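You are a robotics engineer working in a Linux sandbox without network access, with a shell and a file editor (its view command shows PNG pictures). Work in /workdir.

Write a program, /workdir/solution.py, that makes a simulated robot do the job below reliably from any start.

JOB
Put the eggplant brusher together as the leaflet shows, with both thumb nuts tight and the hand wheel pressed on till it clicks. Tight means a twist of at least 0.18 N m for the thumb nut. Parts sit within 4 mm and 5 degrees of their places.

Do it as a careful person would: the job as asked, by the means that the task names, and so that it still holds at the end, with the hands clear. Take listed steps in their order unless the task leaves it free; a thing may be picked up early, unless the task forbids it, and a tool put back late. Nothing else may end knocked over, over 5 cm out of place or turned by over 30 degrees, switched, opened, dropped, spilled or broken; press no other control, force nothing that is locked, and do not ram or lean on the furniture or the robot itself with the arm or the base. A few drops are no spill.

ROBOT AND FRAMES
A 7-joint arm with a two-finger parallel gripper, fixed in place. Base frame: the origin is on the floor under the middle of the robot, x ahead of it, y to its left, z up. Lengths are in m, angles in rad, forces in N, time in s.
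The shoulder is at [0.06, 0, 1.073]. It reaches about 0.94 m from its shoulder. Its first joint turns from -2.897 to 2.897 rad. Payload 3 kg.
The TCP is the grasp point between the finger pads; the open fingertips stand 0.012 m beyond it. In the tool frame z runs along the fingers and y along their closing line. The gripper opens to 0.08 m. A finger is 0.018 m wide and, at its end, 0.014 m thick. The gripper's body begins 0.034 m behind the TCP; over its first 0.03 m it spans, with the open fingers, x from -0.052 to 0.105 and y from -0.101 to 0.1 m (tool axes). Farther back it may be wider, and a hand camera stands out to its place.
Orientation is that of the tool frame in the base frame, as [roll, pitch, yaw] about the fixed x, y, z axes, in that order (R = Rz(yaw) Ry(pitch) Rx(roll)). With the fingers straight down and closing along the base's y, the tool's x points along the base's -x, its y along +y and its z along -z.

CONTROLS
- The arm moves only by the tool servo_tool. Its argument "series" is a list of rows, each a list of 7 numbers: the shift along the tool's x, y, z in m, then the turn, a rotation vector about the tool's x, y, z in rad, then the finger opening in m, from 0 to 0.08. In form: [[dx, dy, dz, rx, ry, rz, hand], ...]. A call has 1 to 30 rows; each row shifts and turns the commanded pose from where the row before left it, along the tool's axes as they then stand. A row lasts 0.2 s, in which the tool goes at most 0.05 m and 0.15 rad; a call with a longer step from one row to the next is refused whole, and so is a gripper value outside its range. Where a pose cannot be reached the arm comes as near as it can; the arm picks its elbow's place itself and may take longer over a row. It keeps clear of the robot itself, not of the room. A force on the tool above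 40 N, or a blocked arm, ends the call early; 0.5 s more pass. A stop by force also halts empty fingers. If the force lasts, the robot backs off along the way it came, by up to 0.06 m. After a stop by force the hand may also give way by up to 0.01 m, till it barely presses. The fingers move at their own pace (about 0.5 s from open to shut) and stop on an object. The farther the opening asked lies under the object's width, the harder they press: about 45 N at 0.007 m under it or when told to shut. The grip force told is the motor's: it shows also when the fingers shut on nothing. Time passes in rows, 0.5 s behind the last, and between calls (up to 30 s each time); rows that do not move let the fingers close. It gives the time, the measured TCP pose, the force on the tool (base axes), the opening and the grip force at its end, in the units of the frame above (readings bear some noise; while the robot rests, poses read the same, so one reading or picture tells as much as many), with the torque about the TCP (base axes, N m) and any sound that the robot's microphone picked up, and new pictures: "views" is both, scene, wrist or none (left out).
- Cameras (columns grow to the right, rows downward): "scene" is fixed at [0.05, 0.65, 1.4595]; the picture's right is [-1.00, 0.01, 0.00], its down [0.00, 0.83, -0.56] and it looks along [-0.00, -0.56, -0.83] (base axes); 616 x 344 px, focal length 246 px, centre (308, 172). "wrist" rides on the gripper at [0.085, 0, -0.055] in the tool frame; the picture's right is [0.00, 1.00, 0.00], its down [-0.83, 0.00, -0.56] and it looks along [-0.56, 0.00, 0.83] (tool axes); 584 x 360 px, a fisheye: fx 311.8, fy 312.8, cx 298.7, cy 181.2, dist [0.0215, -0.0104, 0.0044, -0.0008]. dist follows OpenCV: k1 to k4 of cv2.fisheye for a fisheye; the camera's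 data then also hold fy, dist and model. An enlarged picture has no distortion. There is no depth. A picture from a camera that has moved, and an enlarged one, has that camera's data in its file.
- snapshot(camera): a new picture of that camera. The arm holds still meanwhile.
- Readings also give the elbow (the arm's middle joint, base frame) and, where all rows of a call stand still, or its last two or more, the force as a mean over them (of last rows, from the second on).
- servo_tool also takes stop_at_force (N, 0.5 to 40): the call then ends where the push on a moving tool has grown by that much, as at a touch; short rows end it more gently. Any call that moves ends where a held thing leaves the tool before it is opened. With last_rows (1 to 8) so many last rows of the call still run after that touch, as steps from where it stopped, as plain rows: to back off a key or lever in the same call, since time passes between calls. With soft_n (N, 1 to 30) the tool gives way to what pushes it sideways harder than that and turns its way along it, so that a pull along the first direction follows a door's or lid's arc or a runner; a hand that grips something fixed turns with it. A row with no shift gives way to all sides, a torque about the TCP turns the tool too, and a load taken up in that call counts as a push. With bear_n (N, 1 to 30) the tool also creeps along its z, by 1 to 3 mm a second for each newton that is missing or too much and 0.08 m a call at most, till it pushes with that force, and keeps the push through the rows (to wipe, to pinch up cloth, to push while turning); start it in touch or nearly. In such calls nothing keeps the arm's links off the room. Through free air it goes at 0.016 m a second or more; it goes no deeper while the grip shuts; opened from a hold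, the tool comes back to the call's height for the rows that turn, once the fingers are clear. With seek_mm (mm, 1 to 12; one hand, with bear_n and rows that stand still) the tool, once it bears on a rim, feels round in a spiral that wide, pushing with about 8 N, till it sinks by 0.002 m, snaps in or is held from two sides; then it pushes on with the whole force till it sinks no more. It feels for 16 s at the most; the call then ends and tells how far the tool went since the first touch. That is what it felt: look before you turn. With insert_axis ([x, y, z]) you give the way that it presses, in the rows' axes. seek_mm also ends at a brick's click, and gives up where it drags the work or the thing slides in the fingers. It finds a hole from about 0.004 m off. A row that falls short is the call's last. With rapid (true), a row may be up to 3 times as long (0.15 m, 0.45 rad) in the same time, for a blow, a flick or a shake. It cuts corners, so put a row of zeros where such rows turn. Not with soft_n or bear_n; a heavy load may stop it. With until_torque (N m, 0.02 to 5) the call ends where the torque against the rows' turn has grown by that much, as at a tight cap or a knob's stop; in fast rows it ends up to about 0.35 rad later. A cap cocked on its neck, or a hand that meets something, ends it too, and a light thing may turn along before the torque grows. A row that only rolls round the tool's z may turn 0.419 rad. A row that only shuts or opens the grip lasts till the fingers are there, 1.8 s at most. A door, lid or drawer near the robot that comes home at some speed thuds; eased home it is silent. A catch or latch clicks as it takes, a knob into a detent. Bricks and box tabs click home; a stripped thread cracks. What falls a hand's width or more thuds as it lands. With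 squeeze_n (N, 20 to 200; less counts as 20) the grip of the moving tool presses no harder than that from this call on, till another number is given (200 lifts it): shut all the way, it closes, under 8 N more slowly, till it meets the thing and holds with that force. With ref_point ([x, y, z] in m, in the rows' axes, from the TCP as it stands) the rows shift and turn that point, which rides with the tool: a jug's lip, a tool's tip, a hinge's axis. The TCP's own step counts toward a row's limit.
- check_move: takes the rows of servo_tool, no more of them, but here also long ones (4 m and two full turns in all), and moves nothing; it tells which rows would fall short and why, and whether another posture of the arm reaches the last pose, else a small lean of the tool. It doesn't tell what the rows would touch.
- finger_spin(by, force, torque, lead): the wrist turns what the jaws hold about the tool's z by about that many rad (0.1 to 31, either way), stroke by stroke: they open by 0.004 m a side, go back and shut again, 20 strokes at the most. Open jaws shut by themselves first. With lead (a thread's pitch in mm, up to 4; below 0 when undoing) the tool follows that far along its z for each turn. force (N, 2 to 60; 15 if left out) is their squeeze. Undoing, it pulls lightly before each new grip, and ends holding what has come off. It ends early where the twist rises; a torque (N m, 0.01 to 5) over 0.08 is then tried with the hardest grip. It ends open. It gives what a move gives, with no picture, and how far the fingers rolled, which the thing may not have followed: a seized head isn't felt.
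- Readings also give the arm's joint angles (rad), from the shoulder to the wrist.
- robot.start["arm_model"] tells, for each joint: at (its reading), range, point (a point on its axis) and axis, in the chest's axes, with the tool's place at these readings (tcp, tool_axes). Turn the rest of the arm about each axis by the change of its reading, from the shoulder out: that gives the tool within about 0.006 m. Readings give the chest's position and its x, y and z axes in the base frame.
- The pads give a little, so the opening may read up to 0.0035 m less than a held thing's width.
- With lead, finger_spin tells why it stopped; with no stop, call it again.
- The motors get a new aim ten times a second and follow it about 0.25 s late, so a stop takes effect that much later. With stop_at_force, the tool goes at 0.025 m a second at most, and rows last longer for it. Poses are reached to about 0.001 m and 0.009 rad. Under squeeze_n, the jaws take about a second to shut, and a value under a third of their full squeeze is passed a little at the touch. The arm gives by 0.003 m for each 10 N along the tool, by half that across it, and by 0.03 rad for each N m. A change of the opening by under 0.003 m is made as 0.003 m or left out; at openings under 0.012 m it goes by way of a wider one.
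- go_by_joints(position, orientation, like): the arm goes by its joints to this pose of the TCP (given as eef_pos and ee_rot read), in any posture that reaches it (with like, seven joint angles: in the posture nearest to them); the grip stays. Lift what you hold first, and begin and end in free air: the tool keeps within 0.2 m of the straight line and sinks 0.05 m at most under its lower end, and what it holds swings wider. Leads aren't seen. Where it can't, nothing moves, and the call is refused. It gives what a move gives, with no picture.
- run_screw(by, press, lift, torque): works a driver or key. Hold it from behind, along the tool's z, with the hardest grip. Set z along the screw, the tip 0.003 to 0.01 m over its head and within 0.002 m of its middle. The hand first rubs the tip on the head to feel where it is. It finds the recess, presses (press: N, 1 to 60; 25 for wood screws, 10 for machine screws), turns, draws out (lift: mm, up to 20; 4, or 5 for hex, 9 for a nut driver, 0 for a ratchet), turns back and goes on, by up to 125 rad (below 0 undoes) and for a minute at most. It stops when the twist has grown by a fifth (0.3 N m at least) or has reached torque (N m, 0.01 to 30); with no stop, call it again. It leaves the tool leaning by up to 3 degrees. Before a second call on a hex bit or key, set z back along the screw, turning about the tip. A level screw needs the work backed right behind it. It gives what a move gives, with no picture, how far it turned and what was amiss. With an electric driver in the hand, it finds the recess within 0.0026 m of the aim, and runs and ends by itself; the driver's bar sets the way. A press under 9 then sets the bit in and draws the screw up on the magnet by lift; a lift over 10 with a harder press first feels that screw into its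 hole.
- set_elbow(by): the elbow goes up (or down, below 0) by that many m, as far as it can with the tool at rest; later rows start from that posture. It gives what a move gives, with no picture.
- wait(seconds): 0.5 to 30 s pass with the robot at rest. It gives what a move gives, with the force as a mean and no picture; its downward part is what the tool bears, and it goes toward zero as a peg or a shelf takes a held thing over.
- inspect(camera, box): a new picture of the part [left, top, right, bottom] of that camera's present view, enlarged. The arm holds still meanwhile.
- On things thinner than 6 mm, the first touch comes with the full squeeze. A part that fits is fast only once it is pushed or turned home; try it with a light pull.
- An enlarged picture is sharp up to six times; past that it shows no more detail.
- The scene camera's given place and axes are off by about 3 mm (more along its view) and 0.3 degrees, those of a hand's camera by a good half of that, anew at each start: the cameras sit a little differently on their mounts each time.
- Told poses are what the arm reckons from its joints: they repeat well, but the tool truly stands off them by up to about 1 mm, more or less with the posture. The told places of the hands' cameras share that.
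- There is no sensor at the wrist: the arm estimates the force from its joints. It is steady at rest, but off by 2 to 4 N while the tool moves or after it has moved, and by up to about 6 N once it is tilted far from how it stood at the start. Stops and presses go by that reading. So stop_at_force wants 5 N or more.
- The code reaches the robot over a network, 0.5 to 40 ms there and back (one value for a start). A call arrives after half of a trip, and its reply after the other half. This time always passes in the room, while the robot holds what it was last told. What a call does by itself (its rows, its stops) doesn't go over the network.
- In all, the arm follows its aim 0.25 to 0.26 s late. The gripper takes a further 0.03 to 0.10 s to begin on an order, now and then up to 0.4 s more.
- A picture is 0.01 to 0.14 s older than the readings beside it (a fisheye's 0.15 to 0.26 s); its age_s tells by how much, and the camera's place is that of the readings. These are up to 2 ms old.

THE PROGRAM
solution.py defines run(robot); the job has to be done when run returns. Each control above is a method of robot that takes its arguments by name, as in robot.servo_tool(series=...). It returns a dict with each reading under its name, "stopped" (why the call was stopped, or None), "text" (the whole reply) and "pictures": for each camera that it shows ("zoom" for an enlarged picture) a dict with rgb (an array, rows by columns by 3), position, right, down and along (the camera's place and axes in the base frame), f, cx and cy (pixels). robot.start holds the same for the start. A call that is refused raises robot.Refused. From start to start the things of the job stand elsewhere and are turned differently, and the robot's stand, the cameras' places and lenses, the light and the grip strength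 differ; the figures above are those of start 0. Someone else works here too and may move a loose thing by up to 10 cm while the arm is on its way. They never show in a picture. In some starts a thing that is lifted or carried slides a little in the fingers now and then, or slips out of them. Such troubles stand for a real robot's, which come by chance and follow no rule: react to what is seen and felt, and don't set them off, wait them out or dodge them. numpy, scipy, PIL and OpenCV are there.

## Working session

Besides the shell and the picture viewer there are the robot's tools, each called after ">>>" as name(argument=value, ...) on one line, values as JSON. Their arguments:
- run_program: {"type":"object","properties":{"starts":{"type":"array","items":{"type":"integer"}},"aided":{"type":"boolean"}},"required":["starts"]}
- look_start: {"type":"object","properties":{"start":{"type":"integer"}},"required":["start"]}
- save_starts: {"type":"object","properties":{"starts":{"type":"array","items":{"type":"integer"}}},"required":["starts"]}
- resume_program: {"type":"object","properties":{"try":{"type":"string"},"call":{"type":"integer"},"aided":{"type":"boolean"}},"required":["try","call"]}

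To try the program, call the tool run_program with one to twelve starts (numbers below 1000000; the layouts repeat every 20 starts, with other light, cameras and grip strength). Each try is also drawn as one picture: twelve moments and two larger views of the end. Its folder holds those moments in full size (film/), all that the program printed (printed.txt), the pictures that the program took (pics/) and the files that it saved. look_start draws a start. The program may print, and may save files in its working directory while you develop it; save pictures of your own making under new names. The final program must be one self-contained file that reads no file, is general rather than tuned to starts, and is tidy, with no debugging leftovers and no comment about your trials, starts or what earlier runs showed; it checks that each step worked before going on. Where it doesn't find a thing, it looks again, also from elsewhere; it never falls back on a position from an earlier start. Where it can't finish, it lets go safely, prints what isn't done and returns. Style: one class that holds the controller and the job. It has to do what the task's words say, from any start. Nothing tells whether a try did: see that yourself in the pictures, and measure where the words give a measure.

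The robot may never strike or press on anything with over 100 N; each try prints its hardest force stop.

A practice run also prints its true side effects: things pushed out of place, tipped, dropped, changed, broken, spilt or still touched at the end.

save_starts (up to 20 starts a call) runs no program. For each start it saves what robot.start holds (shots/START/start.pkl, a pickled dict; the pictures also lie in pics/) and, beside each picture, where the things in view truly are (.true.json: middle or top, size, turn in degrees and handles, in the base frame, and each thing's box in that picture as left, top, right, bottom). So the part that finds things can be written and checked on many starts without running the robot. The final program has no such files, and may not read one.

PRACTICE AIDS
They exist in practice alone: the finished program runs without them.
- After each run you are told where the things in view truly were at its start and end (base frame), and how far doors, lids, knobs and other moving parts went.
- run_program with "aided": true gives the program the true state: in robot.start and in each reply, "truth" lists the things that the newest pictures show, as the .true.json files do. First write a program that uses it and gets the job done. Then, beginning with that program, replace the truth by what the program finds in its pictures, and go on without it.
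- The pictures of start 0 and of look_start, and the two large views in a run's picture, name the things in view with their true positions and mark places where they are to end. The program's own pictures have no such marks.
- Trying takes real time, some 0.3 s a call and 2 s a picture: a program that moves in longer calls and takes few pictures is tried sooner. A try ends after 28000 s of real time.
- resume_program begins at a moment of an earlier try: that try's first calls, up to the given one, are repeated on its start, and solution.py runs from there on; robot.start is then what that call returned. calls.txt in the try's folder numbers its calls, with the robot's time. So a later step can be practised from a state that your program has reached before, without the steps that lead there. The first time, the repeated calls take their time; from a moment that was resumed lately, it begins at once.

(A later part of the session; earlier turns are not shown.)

>>> run_program(starts=[456,457,458,459,460,461,462,463,464,465,466,467])

```text
start 456: the program ran to its end; ended at 1069 s after 421 calls; force stops 0; side effects: none; picture: runs/073_start456/film.png
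truly, at the start (base frame, m): brusher frame middle [0.583, 0.45, 0.791], turned -56.0 degrees; dirt pan middle [0.719, 0.293, 0.751], turned 146.0 degrees; drive brush middle [0.377, 0.623, 0.769], turned -40.0 degrees; short brush middle [0.42, 0.568, 0.769], turned -40.0 degrees; bearing keeper middle [0.409, 0.243, 0.75], turned 40.0 degrees; bearing keeper middle [0.407, 0.361, 0.758], turned -138.0 degrees; splash guard middle [0.535, 0.266, 0.79], turned -45.0 degrees; thumb nut middle [0.286, 0.426, 0.748], turned -151.0 degrees; thumb nut middle [0.666, 0.197, 0.748], turned -113.0 degrees; hand wheel middle [0.586, 0.165, 0.775], turned -135.0 degrees; fittings board middle [0.497, 0.26, 0.752], turned -45.0 degrees; roller rest middle [0.393, 0.59, 0.747], turned -40.0 degrees; seed packet middle [0.22, 0.579, 0.749], turned -41.0 degrees
truly, at the end (base frame, m): brusher frame middle [0.582, 0.45, 0.791], turned -56.0 degrees; dirt pan middle [0.583, 0.451, 0.761], turned -56.0 degrees; drive brush middle [0.566, 0.422, 0.801], turned -146.0 degrees; short brush middle [0.607, 0.466, 0.801], turned 34.0 degrees; bearing keeper middle [0.535, 0.523, 0.817], turned -56.0 degrees; bearing keeper middle [0.632, 0.378, 0.817], turned 124.0 degrees; splash guard middle [0.632, 0.485, 0.812], turned 124.0 degrees; thumb nut middle [0.631, 0.378, 0.835], turned -98.0 degrees; thumb nut middle [0.534, 0.522, 0.835], turned 30.0 degrees; hand wheel middle [0.623, 0.338, 0.801], turned -146.0 degrees; brusher leaflet middle [0.652, 0.68, 0.873], turned -45.0 degrees; roller rest middle [0.393, 0.59, 0.747], turned -40.0 degrees; fittings board middle [0.497, 0.26, 0.752], turned -45.0 degrees
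truly, parts that move: brown mailer right inner wall turns from 90 (shut) to 0 (open) degrees: -0 at the start, -0 to -0 on the way, -0 at the end; brown mailer right wall top turns from 90 (shut) to 0 (open) degrees: -0 at the start, -0 to -0 on the way, -0 at the end; brown mailer right back ear turns from 90 (shut) to 0 (open) degrees: 0 at the start, 0 to 0 on the way, 0 at the end; brown mailer right front ear turns from 90 (shut) to 0 (open) degrees: -0 at the start, -0 to -0 on the way, -0 at the end
The dirt pan is in place.
The drive brush is in place.
The short brush is in place.
The right keeper is in place.
The left keeper is in place.
The right thumb nut is in place.
The left thumb nut is in place.
The hand wheel is in place.
The splash guard is in place.
The brusher is assembled.

start 457: the program ran to its end; ended at 987 s after 431 calls; force stops 0; side effects: none; picture: runs/073_start457/film.png
truly, at the start (base frame, m): brusher frame middle [0.537, 0.549, 0.791], turned -43.0 degrees; dirt pan middle [0.707, 0.447, 0.751], turned -37.0 degrees; drive brush middle [0.349, 0.729, 0.769], turned -49.0 degrees; short brush middle [0.381, 0.667, 0.769], turned -49.0 degrees; bearing keeper middle [0.291, 0.544, 0.75], turned 23.0 degrees; bearing keeper middle [0.398, 0.473, 0.758], turned 44.0 degrees; splash guard middle [0.496, 0.382, 0.79], turned -46.0 degrees; thumb nut middle [0.333, 0.368, 0.748], turned -72.0 degrees; thumb nut middle [0.607, 0.389, 0.748], turned -116.0 degrees; hand wheel middle [0.547, 0.28, 0.775], turned -136.0 degrees; fittings board middle [0.459, 0.376, 0.752], turned -46.0 degrees
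truly, at the end (base frame, m): brusher frame middle [0.537, 0.549, 0.791], turned -44.0 degrees; dirt pan middle [0.537, 0.55, 0.761], turned 136.0 degrees; drive brush middle [0.527, 0.518, 0.801], turned -133.0 degrees; short brush middle [0.557, 0.571, 0.801], turned -134.0 degrees; bearing keeper middle [0.6, 0.49, 0.817], turned 137.0 degrees; bearing keeper middle [0.474, 0.61, 0.817], turned 136.0 degrees; splash guard middle [0.578, 0.593, 0.812], turned 136.0 degrees; thumb nut middle [0.6, 0.489, 0.835], turned 74.0 degrees; thumb nut middle [0.474, 0.609, 0.835], turned 44.0 degrees; hand wheel middle [0.601, 0.449, 0.801], turned -133.0 degrees; brusher leaflet middle [0.682, 0.707, 0.873], turned -45.0 degrees; roller rest middle [0.359, 0.693, 0.747], turned -49.0 degrees; fittings board middle [0.459, 0.376, 0.752], turned -46.0 degrees; seed packet middle [0.276, 0.777, 0.749], turned -48.0 degrees
truly, parts that move: brown mailer right inner wall turns from 90 (shut) to 0 (open) degrees: -0 at the start, -0 to -0 on the way, -0 at the end; brown mailer right wall top turns from 90 (shut) to 0 (open) degrees: -0 at the start, -0 to -0 on the way, -0 at the end; brown mailer right back ear turns from 90 (shut) to 0 (open) degrees: 0 at the start, 0 to 0 on the way, 0 at the end
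The dirt pan is in place.
The drive brush is in place.
The short brush is in place.
The right keeper is in place.
The left keeper is in place.
The right thumb nut is in place.
The left thumb nut is in place.
The hand wheel is in place.
The splash guard is in place.
The brusher is assembled.

start 458: the program ran to its end; ended at 968 s after 429 calls; force stops 0; side effects: none; picture: runs/073_start458/film.png
truly, at the start (base frame, m): brusher frame middle [0.623, 0.267, 0.791], turned -46.0 degrees; dirt pan middle [0.781, 0.151, 0.751], turned 147.0 degrees; drive brush middle [0.424, 0.405, 0.769], turned -40.0 degrees; short brush middle [0.466, 0.349, 0.769], turned -40.0 degrees; bearing keeper middle [0.623, 0.109, 0.75], turned 57.0 degrees; bearing keeper middle [0.519, -0.01, 0.75], turned -136.0 degrees; splash guard middle [0.57, 0.089, 0.79], turned -45.0 degrees; thumb nut middle [0.404, 0.108, 0.748], turned 24.0 degrees; thumb nut middle [0.352, 0.242, 0.748], turned 60.0 degrees; hand wheel middle [0.622, -0.012, 0.775], turned -135.0 degrees; fittings board middle [0.532, 0.083, 0.752], turned -45.0 degrees; roller rest middle [0.439, 0.371, 0.747], turned -40.0 degrees; seed packet middle [0.255, 0.402, 0.749], turned -41.0 degrees; brusher leaflet middle [0.705, 0.491, 0.873], turned -46.0 degrees; seed packet middle [0.347, 0.494, 0.749], turned -48.0 degrees
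truly, at the end (base frame, m): brusher frame middle [0.623, 0.267, 0.791], turned -46.0 degrees; dirt pan middle [0.623, 0.268, 0.761], turned -46.0 degrees; drive brush middle [0.612, 0.237, 0.801], turned -136.0 degrees; short brush middle [0.644, 0.287, 0.801], turned -136.0 degrees; bearing keeper middle [0.683, 0.205, 0.817], turned 135.0 degrees; bearing keeper middle [0.562, 0.33, 0.817], turned -45.0 degrees; splash guard middle [0.666, 0.309, 0.812], turned 135.0 degrees; thumb nut middle [0.684, 0.205, 0.835], turned 180.0 degrees; thumb nut middle [0.562, 0.329, 0.835], turned -135.0 degrees; hand wheel middle [0.683, 0.164, 0.801], turned -136.0 degrees; brusher leaflet middle [0.705, 0.491, 0.873], turned -46.0 degrees; roller rest middle [0.44, 0.371, 0.747], turned -40.0 degrees; fittings board middle [0.533, 0.083, 0.752], turned -45.0 degrees
truly, parts that move: brown mailer right inner wall turns from 90 (shut) to 0 (open) degrees: -0 at the start, -0 to -0 on the way, -0 at the end; brown mailer right wall top turns from 90 (shut) to 0 (open) degrees: -0 at the start, -0 to -0 on the way, -0 at the end; brown mailer right back ear turns from 90 (shut) to 0 (open) degrees: 0 at the start, 0 to 0 on the way, 0 at the end; brown mailer right outer wall turns from 90 (shut) to 0 (open) degrees: -0 at the start, -0 to -0 on the way, -0 at the end
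The dirt pan is in place.
The drive brush is in place.
The short brush is in place.
The right keeper is in place.
The left keeper is in place.
The right thumb nut is in place.
The left thumb nut is in place.
The hand wheel is in place.
The splash guard is in place.
The brusher is assembled.

start 459: the program ran to its end; ended at 951 s after 414 calls; force stops 0; side effects: none; picture: runs/073_start459/film.png
truly, at the start (base frame, m): brusher frame middle [0.666, -0.16, 0.791], turned -95.0 degrees; dirt pan middle [0.657, -0.331, 0.751], turned 0.0 degrees; drive brush middle [0.62, 0.124, 0.769], turned -82.0 degrees; short brush middle [0.614, 0.055, 0.769], turned -82.0 degrees; bearing keeper middle [0.457, -0.106, 0.758], turned 0.0 degrees; bearing keeper middle [0.53, -0.075, 0.754], turned 134.0 degrees; splash guard middle [0.516, -0.24, 0.79], turned -90.0 degrees; thumb nut middle [0.41, -0.091, 0.748], turned -105.0 degrees; thumb nut middle [0.549, -0.395, 0.748], turned -107.0 degrees; hand wheel middle [0.481, -0.348, 0.775], turned 180.0 degrees; fittings board middle [0.485, -0.218, 0.752], turned -90.0 degrees
truly, at the end (base frame, m): brusher frame middle [0.666, -0.16, 0.791], turned -95.0 degrees; dirt pan middle [0.667, -0.16, 0.761], turned 85.0 degrees; drive brush middle [0.636, -0.172, 0.801], turned 175.0 degrees; short brush middle [0.694, -0.164, 0.801], turned 175.0 degrees; bearing keeper middle [0.658, -0.247, 0.817], turned 85.0 degrees; bearing keeper middle [0.674, -0.074, 0.817], turned 85.0 degrees; splash guard middle [0.726, -0.166, 0.812], turned 85.0 degrees; thumb nut middle [0.658, -0.247, 0.835], turned 2.0 degrees; thumb nut middle [0.673, -0.073, 0.835], turned 138.0 degrees; hand wheel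 middle [0.627, -0.273, 0.801], turned 175.0 degrees; brusher leaflet middle [0.936, -0.153, 0.873], turned -78.0 degrees; fittings board middle [0.485, -0.218, 0.752], turned -90.0 degrees; roller rest middle [0.609, 0.088, 0.747], turned -82.0 degrees
truly, parts that move: brown mailer right inner wall turns from 90 (shut) to 0 (open) degrees: -0 at the start, -0 to -0 on the way, -0 at the end; brown mailer right wall top turns from 90 (shut) to 0 (open) degrees: -0 at the start, -0 to -0 on the way, -0 at the end; brown mailer right outer wall turns from 90 (shut) to 0 (open) degrees: -0 at the start, -0 to -0 on the way, -0 at the end
The dirt pan is in place.
The drive brush is in place.
The short brush is in place.
The right keeper is in place.
The left keeper is in place.
The right thumb nut is in place.
The left thumb nut is in place.
The hand wheel is in place.
The splash guard is in place.
The brusher is assembled.

start 460: the program ran to its end; ended at 927 s after 410 calls; force stops 0; side effects: none; picture: runs/073_start460/film.png
truly, at the start (base frame, m): brusher frame middle [0.619, 0.464, 0.791], turned -39.0 degrees; dirt pan middle [0.76, 0.333, 0.751], turned -47.0 degrees; drive brush middle [0.412, 0.652, 0.769], turned -38.0 degrees; short brush middle [0.456, 0.597, 0.769], turned -38.0 degrees; bearing keeper middle [0.379, 0.475, 0.75], turned -150.0 degrees; bearing keeper middle [0.446, 0.394, 0.758], turned 15.0 degrees; splash guard middle [0.579, 0.31, 0.79], turned -48.0 degrees; thumb nut middle [0.477, 0.246, 0.748], turned 149.0 degrees; thumb nut middle [0.543, 0.3, 0.756], turned -164.0 degrees; hand wheel middle [0.625, 0.207, 0.775], turned -138.0 degrees; seed packet middle [0.255, 0.614, 0.749],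 turned -41.0 degrees; roller rest middle [0.428, 0.619, 0.747], turned -38.0 degrees; brown mailer right inner wall middle [0.211, 0.694, 0.741], turned to -0.0 degrees (shut 90.0, open 0.0); seed packet middle [0.347, 0.706, 0.749], turned -48.0 degrees
truly, at the end (base frame, m): brusher frame middle [0.619, 0.463, 0.791], turned -39.0 degrees; dirt pan middle [0.619, 0.463, 0.761], turned 142.0 degrees; drive brush middle [0.612, 0.431, 0.801], turned -128.0 degrees; short brush middle [0.638, 0.486, 0.801], turned 51.0 degrees; bearing keeper middle [0.552, 0.517, 0.817], turned -39.0 degrees; bearing keeper middle [0.687, 0.409, 0.817], turned 141.0 degrees; splash guard middle [0.656, 0.511, 0.812], turned 141.0 degrees; thumb nut middle [0.687, 0.409, 0.835], turned -46.0 degrees; thumb nut middle [0.551, 0.517, 0.835], turned -3.0 degrees; hand wheel middle [0.691, 0.368, 0.801], turned -129.0 degrees; brusher leaflet middle [0.796, 0.642, 0.873], turned -35.0 degrees; fittings board middle [0.541, 0.306, 0.752], turned -48.0 degrees; roller rest middle [0.428, 0.619, 0.747], turned -38.0 degrees
truly, parts that move: brown mailer right inner wall turns from 90 (shut) to 0 (open) degrees: -0 at the start, -0 to -0 on the way, -0 at the end; brown mailer right wall top turns from 90 (shut) to 0 (open) degrees: -0 at the start, -0 to -0 on the way, -0 at the end; brown mailer right back ear turns from 90 (shut) to 0 (open) degrees: 0 at the start, 0 to 0 on the way, 0 at the end; brown mailer right outer wall turns from 90 (shut) to 0 (open) degrees: -0 at the start, -0 to -0 on the way, -0 at the end
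The dirt pan is in place.
The drive brush is in place.
The short brush is in place.
The right keeper is in place.
The left keeper is in place.
The right thumb nut is in place.
The left thumb nut is in place.
The hand wheel is in place.
The splash guard is in place.
The brusher is assembled.

start 461: the program ran to its end; ended at 1018 s after 479 calls; force stops 0; side effects: none; picture: runs/073_start461/film.png
truly, at the start (base frame, m): brusher frame middle [0.695, 0.426, 0.791], turned -53.0 degrees; dirt pan middle [0.835, 0.281, 0.751], turned 63.0 degrees; drive brush middle [0.504, 0.562, 0.769], turned -62.0 degrees; short brush middle [0.522, 0.495, 0.769], turned -62.0 degrees; bearing keeper middle [0.527, 0.335, 0.758], turned 144.0 degrees; bearing keeper middle [0.432, 0.401, 0.75], turned -135.0 degrees; splash guard middle [0.678, 0.234, 0.79], turned -42.0 degrees; thumb nut middle [0.529, 0.191, 0.748], turned 116.0 degrees; thumb nut middle [0.618, 0.225, 0.756], turned 143.0 degrees; hand wheel middle [0.736, 0.137, 0.775], turned -132.0 degrees; seed packet middle [0.326, 0.544, 0.749], turned -41.0 degrees; roller rest middle [0.506, 0.525, 0.747], turned -62.0 degrees; brown mailer right inner wall middle [0.282, 0.623, 0.741], turned to -0.0 degrees (shut 90.0, open 0.0); seed packet middle [0.418, 0.636, 0.749], turned -48.0 degrees; fittings board middle [0.641, 0.226, 0.752], turned -42.0 degrees; brown mailer right wall top middle [0.259, 0.646, 0.741], turned to -0.0 degrees (shut 90.0, open 0.0)
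truly, at the end (base frame, m): brusher frame middle [0.666, 0.416, 0.791], turned -39.0 degrees; dirt pan middle [0.667, 0.416, 0.761], turned -38.0 degrees; drive brush middle [0.66, 0.384, 0.801], turned -128.0 degrees; short brush middle [0.686, 0.438, 0.801], turned 51.0 degrees; bearing keeper middle [0.599, 0.47, 0.817], turned 141.0 degrees; bearing keeper middle [0.735, 0.362, 0.817], turned -39.0 degrees; splash guard middle [0.704, 0.462, 0.812], turned 141.0 degrees; thumb nut middle [0.734, 0.361, 0.835], turned -92.0 degrees; thumb nut middle [0.598, 0.47, 0.835], turned -49.0 degrees; hand wheel middle [0.739, 0.321, 0.801], turned -129.0 degrees; brusher leaflet middle [0.856, 0.583, 0.873], turned -50.0 degrees; roller rest middle [0.506, 0.525, 0.747], turned -62.0 degrees; fittings board middle [0.641, 0.226, 0.752], turned -42.0 degrees; seed packet middle [0.418, 0.636, 0.749], turned -48.0 degrees
truly, parts that move: brown mailer right inner wall turns from 90 (shut) to 0 (open) degrees: -0 at the start, -0 to -0 on the way, -0 at the end; brown mailer right wall top turns from 90 (shut) to 0 (open) degrees: -0 at the start, -0 to -0 on the way, -0 at the end; brown mailer right back ear turns from 90 (shut) to 0 (open) degrees: 0 at the start, 0 to 0 on the way, 0 at the end; brown mailer right outer wall turns from 90 (shut) to 0 (open) degrees: -0 at the start, -0 to -0 on the way, -0 at the end
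The dirt pan is in place.
The drive brush is in place.
The short brush is in place.
the keeper has been moved
The right keeper is in place.
The left keeper is in place.
The right thumb nut is in place.
The left thumb nut is in place.
The hand wheel is in place.
The splash guard is in place.
The brusher is assembled.

start 462: the program ran to its end; ended at 959 s after 429 calls; force stops 0; side effects: none; picture: runs/073_start462/film.png
truly, at the start (base frame, m): brusher frame middle [0.538, 0.329, 0.791], turned -42.0 degrees; dirt pan middle [0.682, 0.2, 0.751], turned 22.0 degrees; drive brush middle [0.335, 0.477, 0.769], turned -45.0 degrees; short brush middle [0.372, 0.418, 0.769], turned -45.0 degrees; bearing keeper middle [0.258, 0.328, 0.75], turned -133.0 degrees; bearing keeper middle [0.464, 0.247, 0.75], turned -130.0 degrees; splash guard middle [0.499, 0.16, 0.79], turned -45.0 degrees; thumb nut middle [0.355, 0.151, 0.748], turned 43.0 degrees; hand wheel middle [0.551, 0.059, 0.775], turned -135.0 degrees; roller rest middle [0.347, 0.442, 0.747], turned -45.0 degrees; fittings board middle [0.462, 0.153, 0.752], turned -45.0 degrees; seed packet middle [0.276, 0.565, 0.749], turned -48.0 degrees; seed packet middle [0.185, 0.473, 0.749], turned -41.0 degrees; brusher leaflet middle [0.654, 0.581, 0.873], turned -38.0 degrees; brown mailer right inner wall middle [0.141, 0.552, 0.741], turned to -0.0 degrees (shut 90.0, open 0.0)
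truly, at the end (base frame, m): brusher frame middle [0.537, 0.329, 0.791], turned -42.0 degrees; dirt pan middle [0.537, 0.33, 0.761], turned 138.0 degrees; drive brush middle [0.528, 0.298, 0.801], turned -132.0 degrees; short brush middle [0.557, 0.35, 0.801], turned -132.0 degrees; bearing keeper middle [0.602, 0.27, 0.817], turned 138.0 degrees; bearing keeper middle [0.474, 0.387, 0.817], turned 138.0 degrees; splash guard middle [0.578, 0.373, 0.812], turned 138.0 degrees; thumb nut middle [0.473, 0.387, 0.835], turned -154.0 degrees; thumb nut middle [0.601, 0.27, 0.835], turned -113.0 degrees; hand wheel middle [0.603, 0.229, 0.801], turned -132.0 degrees; brusher leaflet middle [0.654, 0.581, 0.873], turned -38.0 degrees; roller rest middle [0.348, 0.442, 0.747], turned -45.0 degrees; fittings board middle [0.462, 0.154, 0.752], turned -45.0 degrees; seed packet middle [0.276, 0.565, 0.749], turned -48.0 degrees
truly, parts that move: brown mailer right inner wall turns from 90 (shut) to 0 (open) degrees: -0 at the start, -0 to -0 on the way, -0 at the end; brown mailer right wall top turns from 90 (shut) to 0 (open) degrees: -0 at the start, -0 to -0 on the way, -0 at the end; brown mailer right outer wall turns from 90 (shut) to 0 (open) degrees: -0 at the start, -0 to -0 on the way, -0 at the end; brown mailer right back ear turns from 90 (shut) to 0 (open) degrees: 0 at the start, 0 to 0 on the way, 0 at the end; brown mailer right front ear turns from 90 (shut) to 0 (open) degrees: -0 at the start, -0 to -0 on the way, -0 at the end
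The dirt pan is in place.
The drive brush is in place.
The short brush is in place.
The right keeper is in place.
The left keeper is in place.
The right thumb nut is in place.
The left thumb nut is in place.
The hand wheel is in place.
The splash guard is in place.
The brusher is assembled.

start 463: the program ran to its end; ended at 1186 s after 567 calls; force stops 0; side effects: none; picture: runs/073_start463/film.png
truly, at the start (base frame, m): brusher frame middle [0.619, 0.47, 0.791], turned -138.0 degrees; dirt pan middle [0.733, 0.365, 0.751], turned -132.0 degrees; drive brush middle [0.402, 0.678, 0.769], turned -33.0 degrees; short brush middle [0.45, 0.628, 0.769], turned -33.0 degrees; bearing keeper middle [0.392, 0.426, 0.758], turned -20.0 degrees; bearing keeper middle [0.331, 0.531, 0.75], turned 30.0 degrees; splash guard middle [0.533, 0.338, 0.79], turned -49.0 degrees; thumb nut middle [0.562, 0.568, 0.748], turned -136.0 degrees; thumb nut middle [0.51, 0.249, 0.756], turned -177.0 degrees; hand wheel middle [0.578, 0.234, 0.775], turned -139.0 degrees; fittings board middle [0.495, 0.334, 0.752], turned -49.0 degrees
truly, at the end (base frame, m): brusher frame middle [0.589, 0.487, 0.791], turned -163.0 degrees; dirt pan middle [0.59, 0.486, 0.761], turned 17.0 degrees; drive brush middle [0.567, 0.511, 0.801], turned 107.0 degrees; short brush middle [0.599, 0.46, 0.801], turned -73.0 degrees; bearing keeper middle [0.672, 0.513, 0.817], turned -163.0 degrees; bearing keeper middle [0.505, 0.461, 0.817], turned -161.0 degrees; splash guard middle [0.607, 0.43, 0.812], turned 17.0 degrees; thumb nut middle [0.672, 0.513, 0.835], turned -110.0 degrees; thumb nut middle [0.506, 0.462, 0.835], turned -143.0 degrees; hand wheel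 middle [0.47, 0.481, 0.801], turned -73.0 degrees; fittings board middle [0.495, 0.334, 0.752], turned -49.0 degrees; brusher leaflet middle [0.735, 0.685, 0.873], turned -49.0 degrees; roller rest middle [0.421, 0.647, 0.747], turned -33.0 degrees
truly, parts that move: light switch rocker turns from -7 (shut) to 7 (open) degrees: 7 at the start, 7 to 7 on the way, 7 at the end; second light switch rocker turns from -7 (shut) to 7 (open) degrees: 7 at the start, 7 to 7 on the way, 7 at the end; brown mailer right inner wall turns from 90 (shut) to 0 (open) degrees: -0 at the start, -0 to -0 on the way, -0 at the end; brown mailer right wall top turns from 90 (shut) to 0 (open) degrees: -0 at the start, -0 to -0 on the way, -0 at the end; brown mailer right back ear turns from 90 (shut) to 0 (open) degrees: 0 at the start, 0 to 0 on the way, 0 at the end; brown mailer right outer wall turns from 90 (shut) to 0 (open) degrees: -0 at the start, -0 to -0 on the way, -0 at the end; brown mailer right front ear turns from 90 (shut) to 0 (open) degrees: -0 at the start, -0 to -0 on the way, -0 at the end
The dirt pan is in place.
The drive brush is in place.
The short brush is in place.
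the fingers missed the keeper
The right keeper is in place.
The left keeper is in place.
The right thumb nut is in place.
The left thumb nut is in place.
The hand wheel is in place.
The splash guard is in place.
The brusher is assembled.

start 464: the program ran to its end; ended at 1027 s after 478 calls; force stops 0; side effects: none; picture: runs/073_start464/film.png
truly, at the start (base frame, m): brusher frame middle [0.619, 0.496, 0.791], turned -54.0 degrees; dirt pan middle [0.742, 0.324, 0.751], turned -42.0 degrees; drive brush middle [0.444, 0.636, 0.769], turned -41.0 degrees; short brush middle [0.485, 0.58, 0.769], turned -41.0 degrees; bearing keeper middle [0.453, 0.354, 0.758], turned 122.0 degrees; bearing keeper middle [0.493, 0.275, 0.758], turned 18.0 degrees; splash guard middle [0.551, 0.286, 0.79], turned -46.0 degrees; thumb nut middle [0.335, 0.483, 0.748], turned -141.0 degrees; thumb nut middle [0.693, 0.242, 0.748], turned -36.0 degrees; hand wheel middle [0.601, 0.184, 0.775], turned -136.0 degrees; fittings board middle [0.513, 0.28, 0.752], turned -46.0 degrees; roller rest middle [0.459, 0.603, 0.747], turned -41.0 degrees; seed packet middle [0.255, 0.614, 0.749], turned -41.0 degrees
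truly, at the end (base frame, m): brusher frame middle [0.593, 0.492, 0.791], turned -44.0 degrees; dirt pan middle [0.593, 0.492, 0.761], turned -45.0 degrees; drive brush middle [0.583, 0.461, 0.801], turned -134.0 degrees; short brush middle [0.614, 0.512, 0.801], turned 46.0 degrees; bearing keeper middle [0.655, 0.431, 0.817], turned -44.0 degrees; bearing keeper middle [0.531, 0.553, 0.817], turned -44.0 degrees; splash guard middle [0.635, 0.534, 0.812], turned 136.0 degrees; thumb nut middle [0.655, 0.431, 0.835], turned 13.0 degrees; thumb nut middle [0.53, 0.552, 0.835], turned 39.0 degrees; hand wheel middle [0.656, 0.39, 0.801], turned -134.0 degrees; brusher leaflet middle [0.719, 0.703, 0.873], turned -42.0 degrees; roller rest middle [0.459, 0.603, 0.747], turned -41.0 degrees; fittings board middle [0.513, 0.281, 0.752], turned -46.0 degrees; seed packet middle [0.347, 0.706, 0.749], turned -48.0 degrees
truly, parts that move: brown mailer right inner wall turns from 90 (shut) to 0 (open) degrees: -0 at the start, -0 to -0 on the way, -0 at the end; brown mailer right wall top turns from 90 (shut) to 0 (open) degrees: -0 at the start, -0 to -0 on the way, -0 at the end
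the fingers missed the pan
The dirt pan is in place.
The drive brush is in place.
The short brush is in place.
The right keeper is in place.
The left keeper is in place.
The right thumb nut is in place.
The left thumb nut is in place.
The hand wheel is in place.
The splash guard is in place.
The brusher is assembled.

start 465: the program ran to its end; ended at 1025 s after 459 calls; force stops 0; side effects: none; picture: runs/073_start465/film.png
truly, at the start (base frame, m): brusher frame middle [0.639, 0.369, 0.791], turned -50.0 degrees; dirt pan middle [0.78, 0.231, 0.751], turned 148.0 degrees; drive brush middle [0.451, 0.511, 0.769], turned -38.0 degrees; short brush middle [0.495, 0.456, 0.769], turned -38.0 degrees; bearing keeper middle [0.385, 0.33, 0.75], turned -88.0 degrees; bearing keeper middle [0.533, 0.332, 0.749], turned -117.0 degrees; splash guard middle [0.605, 0.195, 0.79], turned -45.0 degrees; thumb nut middle [0.566, 0.085, 0.748], turned -140.0 degrees; thumb nut middle [0.703, 0.052, 0.748], turned 55.0 degrees; hand wheel middle [0.657, 0.094, 0.775], turned -135.0 degrees; fittings board middle [0.568, 0.189, 0.752], turned -45.0 degrees
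truly, at the end (base frame, m): brusher frame middle [0.638, 0.369, 0.791], turned -50.0 degrees; dirt pan middle [0.639, 0.369, 0.761], turned 130.0 degrees; drive brush middle [0.625, 0.339, 0.801], turned -140.0 degrees; short brush middle [0.66, 0.388, 0.801], turned 40.0 degrees; bearing keeper middle [0.695, 0.303, 0.817], turned -50.0 degrees; bearing keeper middle [0.582, 0.434, 0.817], turned 130.0 degrees; splash guard middle [0.685, 0.408, 0.812], turned 130.0 degrees; thumb nut middle [0.695, 0.303, 0.835], turned -4.0 degrees; thumb nut middle [0.582, 0.435, 0.835], turned 47.0 degrees; hand wheel middle [0.691, 0.262, 0.801], turned -140.0 degrees; brusher leaflet middle [0.763, 0.595, 0.873], turned -55.0 degrees; roller rest middle [0.468, 0.478, 0.747], turned -38.0 degrees; fittings board middle [0.568, 0.189, 0.752], turned -45.0 degrees; seed packet middle [0.383, 0.6, 0.749], turned -48.0 degrees
truly, parts that move: light switch rocker turns from -7 (shut) to 7 (open) degrees: 7 at the start, 7 to 7 on the way, 7 at the end; brown mailer right inner wall turns from 90 (shut) to 0 (open) degrees: -0 at the start, -0 to -0 on the way, -0 at the end; brown mailer right wall top turns from 90 (shut) to 0 (open) degrees: -0 at the start, -0 to -0 on the way, -0 at the end; brown mailer right outer wall turns from 90 (shut) to 0 (open) degrees: -0 at the start, -0 to -0 on the way, -0 at the end
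The dirt pan is in place.
The drive brush is in place.
The short brush is in place.
The right keeper is in place.
The left keeper is in place.
The right thumb nut is in place.
The left thumb nut is in place.
The hand wheel is in place.
The splash guard is in place.
The brusher is assembled.

start 466: the program ran to its end; ended at 981 s after 433 calls; force stops 0; side effects: none; picture: runs/073_start466/film.png
truly, at the start (base frame, m): brusher frame middle [0.435, -0.549, 0.791], turned -134.0 degrees; dirt pan middle [0.278, -0.684, 0.751], turned -49.0 degrees; drive brush middle [0.536, -0.355, 0.769], turned -136.0 degrees; short brush middle [0.476, -0.391, 0.769], turned -136.0 degrees; bearing keeper middle [0.228, -0.386, 0.758], turned 141.0 degrees; bearing keeper middle [0.536, -0.27, 0.75], turned -135.0 degrees; splash guard middle [0.205, -0.486, 0.79], turned -135.0 degrees; thumb nut middle [0.406, -0.252, 0.748], turned 129.0 degrees; thumb nut middle [0.22, -0.554, 0.748], turned 31.0 degrees; hand wheel middle [0.105, -0.538, 0.775], turned 135.0 degrees; fittings board middle [0.199, -0.449, 0.752], turned -135.0 degrees; roller rest middle [0.501, -0.367, 0.747], turned -136.0 degrees
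truly, at the end (base frame, m): brusher frame middle [0.435, -0.548, 0.791], turned -134.0 degrees; dirt pan middle [0.435, -0.548, 0.761], turned -134.0 degrees; drive brush middle [0.404, -0.538, 0.801], turned 136.0 degrees; short brush middle [0.456, -0.568, 0.801], turned 136.0 degrees; bearing keeper middle [0.496, -0.486, 0.817], turned -134.0 degrees; bearing keeper middle [0.374, -0.611, 0.817], turned 46.0 degrees; splash guard middle [0.478, -0.59, 0.812], turned 46.0 degrees; thumb nut middle [0.374, -0.61, 0.835], turned -164.0 degrees; thumb nut middle [0.495, -0.486, 0.835], turned 81.0 degrees; hand wheel middle [0.333, -0.611, 0.801], turned 136.0 degrees; brusher leaflet middle [0.572, -0.696, 0.873], turned -132.0 degrees; roller rest middle [0.501, -0.367, 0.747], turned -136.0 degrees; fittings board middle [0.199, -0.449, 0.752], turned -135.0 degrees; seed packet middle [0.636, -0.276, 0.749], turned -138.0 degrees
truly, parts that move: brown mailer right inner wall turns from 90 (shut) to 0 (open) degrees: -0 at the start, -0 to -0 on the way, -0 at the end; brown mailer right wall top turns from 90 (shut) to 0 (open) degrees: -0 at the start, -0 to -0 on the way, -0 at the end; brown mailer right outer wall turns from 90 (shut) to 0 (open) degrees: -0 at the start, -0 to -0 on the way, -0 at the end; brown mailer right front ear turns from 90 (shut) to 0 (open) degrees: -0 at the start, -0 to -0 on the way, -0 at the end
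The dirt pan is in place.
The drive brush is in place.
The short brush is in place.
The right keeper is in place.
the fingers missed the keeper
The left keeper is in place.
The right thumb nut is in place.
The left thumb nut is in place.
The hand wheel is in place.
The splash guard is in place.
The brusher is assembled.

start 467: the program ran to its end; ended at 1004 s after 432 calls; force stops 0; side effects: none; picture: runs/073_start467/film.png
truly, at the start (base frame, m): brusher frame middle [0.706, -0.111, 0.791], turned -85.0 degrees; dirt pan middle [0.736, -0.291, 0.751], turned -164.0 degrees; drive brush middle [0.711, 0.125, 0.769], turned -106.0 degrees; short brush middle [0.677, 0.064, 0.769], turned -106.0 degrees; bearing keeper middle [0.514, 0.077, 0.75], turned 13.0 degrees; bearing keeper middle [0.579, -0.079, 0.758], turned 1.0 degrees; splash guard middle [0.589, -0.213, 0.79], turned -89.0 degrees; thumb nut middle [0.458, -0.139, 0.748], turned 20.0 degrees; thumb nut middle [0.475, -0.256, 0.748], turned 67.0 degrees; hand wheel middle [0.556, -0.322, 0.775], turned -179.0 degrees; fittings board middle [0.558, -0.192, 0.752], turned -89.0 degrees; roller rest middle [0.687, 0.098, 0.747], turned -106.0 degrees; seed packet middle [0.565, 0.254, 0.749], turned -86.0 degrees
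truly, at the end (base frame, m): brusher frame middle [0.705, -0.11, 0.791], turned -86.0 degrees; dirt pan middle [0.705, -0.109, 0.761], turned -86.0 degrees; drive brush middle [0.678, -0.127, 0.801], turned -176.0 degrees; short brush middle [0.734, -0.108, 0.801], turned 4.0 degrees; bearing keeper middle [0.713, -0.197, 0.817], turned 94.0 degrees; bearing keeper middle [0.698, -0.024, 0.817], turned 94.0 degrees; splash guard middle [0.765, -0.105, 0.812], turned 94.0 degrees; thumb nut middle [0.699, -0.023, 0.835], turned -77.0 degrees; thumb nut middle [0.712, -0.197, 0.835], turned 106.0 degrees; hand wheel middle [0.686, -0.228, 0.801], turned -176.0 degrees; brusher leaflet middle [0.941, -0.027, 0.873], turned -90.0 degrees; roller rest middle [0.687, 0.098, 0.747], turned -106.0 degrees; fittings board middle [0.556, -0.191, 0.752], turned -89.0 degrees
truly, parts that move: brown mailer right inner wall turns from 90 (shut) to 0 (open) degrees: -0 at the start, -0 to -0 on the way, -0 at the end; brown mailer right wall top turns from 90 (shut) to 0 (open) degrees: -0 at the start, -0 to -0 on the way, -0 at the end; brown mailer right back ear turns from 90 (shut) to 0 (open) degrees: 0 at the start, 0 to 0 on the way, 0 at the end; brown mailer right front ear turns from 90 (shut) to 0 (open) degrees: -0 at the start, -0 to -0 on the way, -0 at the end
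The dirt pan is in place.
The drive brush is in place.
The short brush is in place.
The right keeper is in place.
The left keeper is in place.
The right thumb nut is in place.
The left thumb nut is in place.
The hand wheel is in place.
The splash guard is in place.
The brusher is assembled.
```

```bash
cd /workdir && cmp solution.py dev/final_d.py && echo same && wc -l solution.py && python3 -m py_compile solution.py && grep -nE "open\(|pickle|truth|imwrite|\.save\(|np\.load|import " solution.py; ls runs | tail -14; ls runs/073_start463; for d in runs/073_*; do echo "== $d"; cat $d/printed.txt; done
```

```text
same
2173 solution.py
7:from itertools import islice, product
8:from types import SimpleNamespace as Bag
10:import cv2
11:import numpy as np
12:from scipy.spatial.transform import Rotation
072_start453
072_start472
073_start456
073_start457
073_start458
073_start459
073_start460
073_start461
073_start462
073_start463
073_start464
073_start465
073_start466
073_start467
calls.txt
film
film.png
pics
printed.txt
solution.py
== runs/073_start456
The dirt pan is in place.
The drive brush is in place.
The short brush is in place.
The right keeper is in place.
The left keeper is in place.
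The right thumb nut is in place.
The left thumb nut is in place.
The hand wheel is in place.
The splash guard is in place.
The brusher is assembled.
== runs/073_start457
The dirt pan is in place.
The drive brush is in place.
The short brush is in place.
The right keeper is in place.
The left keeper is in place.
The right thumb nut is in place.
The left thumb nut is in place.
The hand wheel is in place.
The splash guard is in place.
The brusher is assembled.
== runs/073_start458
The dirt pan is in place.
The drive brush is in place.
The short brush is in place.
The right keeper is in place.
The left keeper is in place.
The right thumb nut is in place.
The left thumb nut is in place.
The hand wheel is in place.
The splash guard is in place.
The brusher is assembled.
== runs/073_start459
The dirt pan is in place.
The drive brush is in place.
The short brush is in place.
The right keeper is in place.
The left keeper is in place.
The right thumb nut is in place.
The left thumb nut is in place.
The hand wheel is in place.
The splash guard is in place.
The brusher is assembled.
== runs/073_start460
The dirt pan is in place.
The drive brush is in place.
The short brush is in place.
The right keeper is in place.
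The left keeper is in place.
The right thumb nut is in place.
The left thumb nut is in place.
The hand wheel is in place.
The splash guard is in place.
The brusher is assembled.
== runs/073_start461
The dirt pan is in place.
The drive brush is in place.
The short brush is in place.
the keeper has been moved
The right keeper is in place.
The left keeper is in place.
The right thumb nut is in place.
The left thumb nut is in place.
The hand wheel is in place.
The splash guard is in place.
The brusher is assembled.
== runs/073_start462
The dirt pan is in place.
The drive brush is in place.
The short brush is in place.
The right keeper is in place.
The left keeper is in place.
The right thumb nut is in place.
The left thumb nut is in place.
The hand wheel is in place.
The splash guard is in place.
The brusher is assembled.
== runs/073_start463
The dirt pan is in place.
The drive brush is in place.
The short brush is in place.
the fingers missed the keeper
The right keeper is in place.
The left keeper is in place.
The right thumb nut is in place.
The left thumb nut is in place.
The hand wheel is in place.
The splash guard is in place.
The brusher is assembled.
== runs/073_start464
the fingers missed the pan
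The dirt pan is in place.
The drive brush is in place.
The short brush is in place.
The right keeper is in place.
The left keeper is in place.
The right thumb nut is in place.
The left thumb nut is in place.
The hand wheel is in place.
The splash guard is in place.
The brusher is assembled.
== runs/073_start465
The dirt pan is in place.
The drive brush is in place.
The short brush is in place.
The right keeper is in place.
The left keeper is in place.
The right thumb nut is in place.
The left thumb nut is in place.
The hand wheel is in place.
The splash guard is in place.
The brusher is assembled.
== runs/073_start466
The dirt pan is in place.
The drive brush is in place.
The short brush is in place.
The right keeper is in place.
the fingers missed the keeper
The left keeper is in place.
The right thumb nut is in place.
The left thumb nut is in place.
The hand wheel is in place.
The splash guard is in place.
The brusher is assembled.
== runs/073_start467
The dirt pan is in place.
The drive brush is in place.
The short brush is in place.
The right keeper is in place.
The left keeper is in place.
The right thumb nut is in place.
The left thumb nut is in place.
The hand wheel is in place.
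The splash guard is in place.
The brusher is assembled.
```

View /workdir/runs/073_start463/film.png

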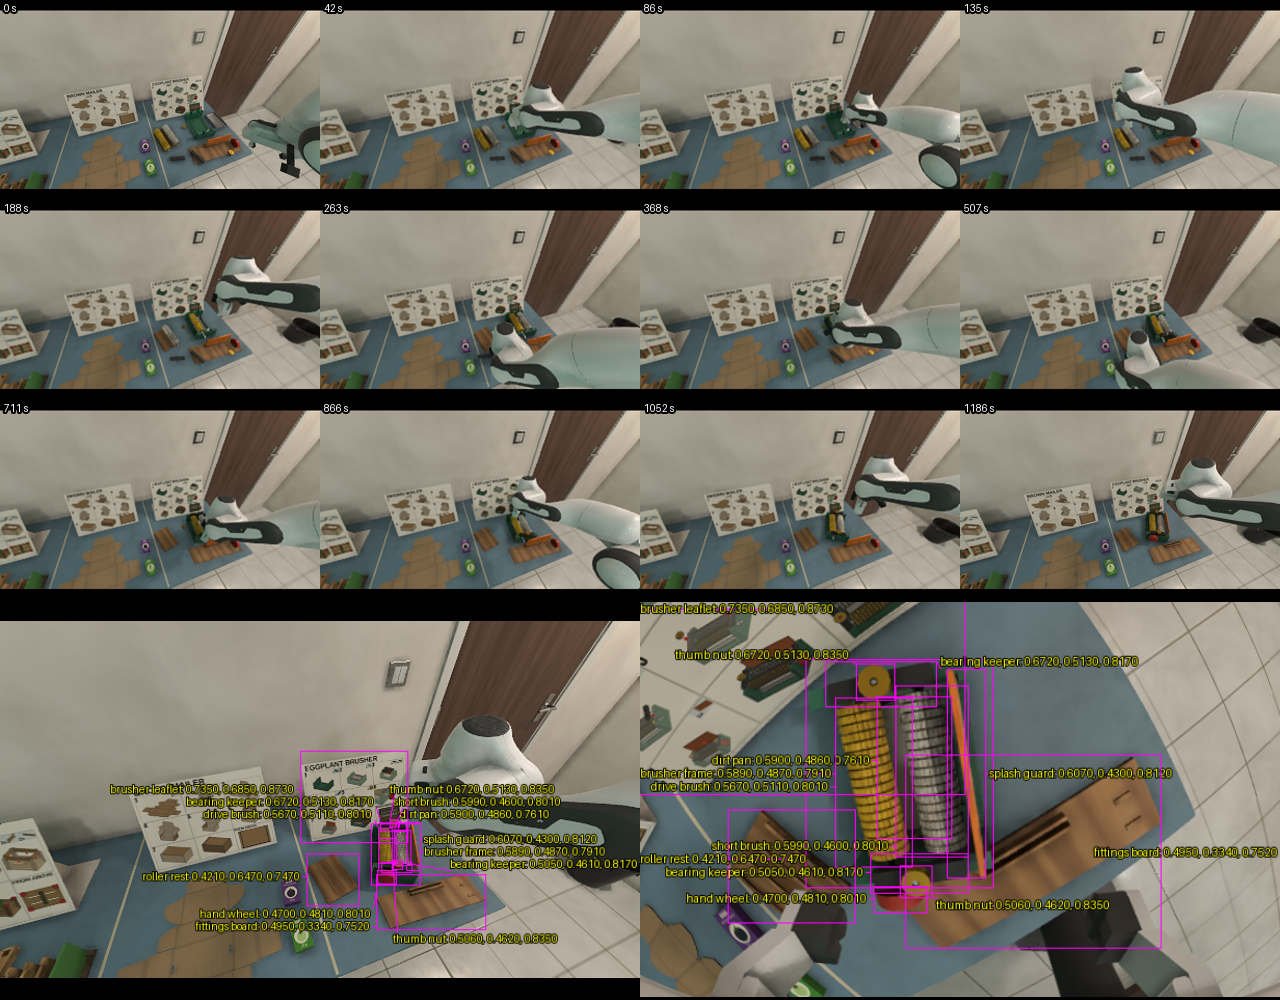

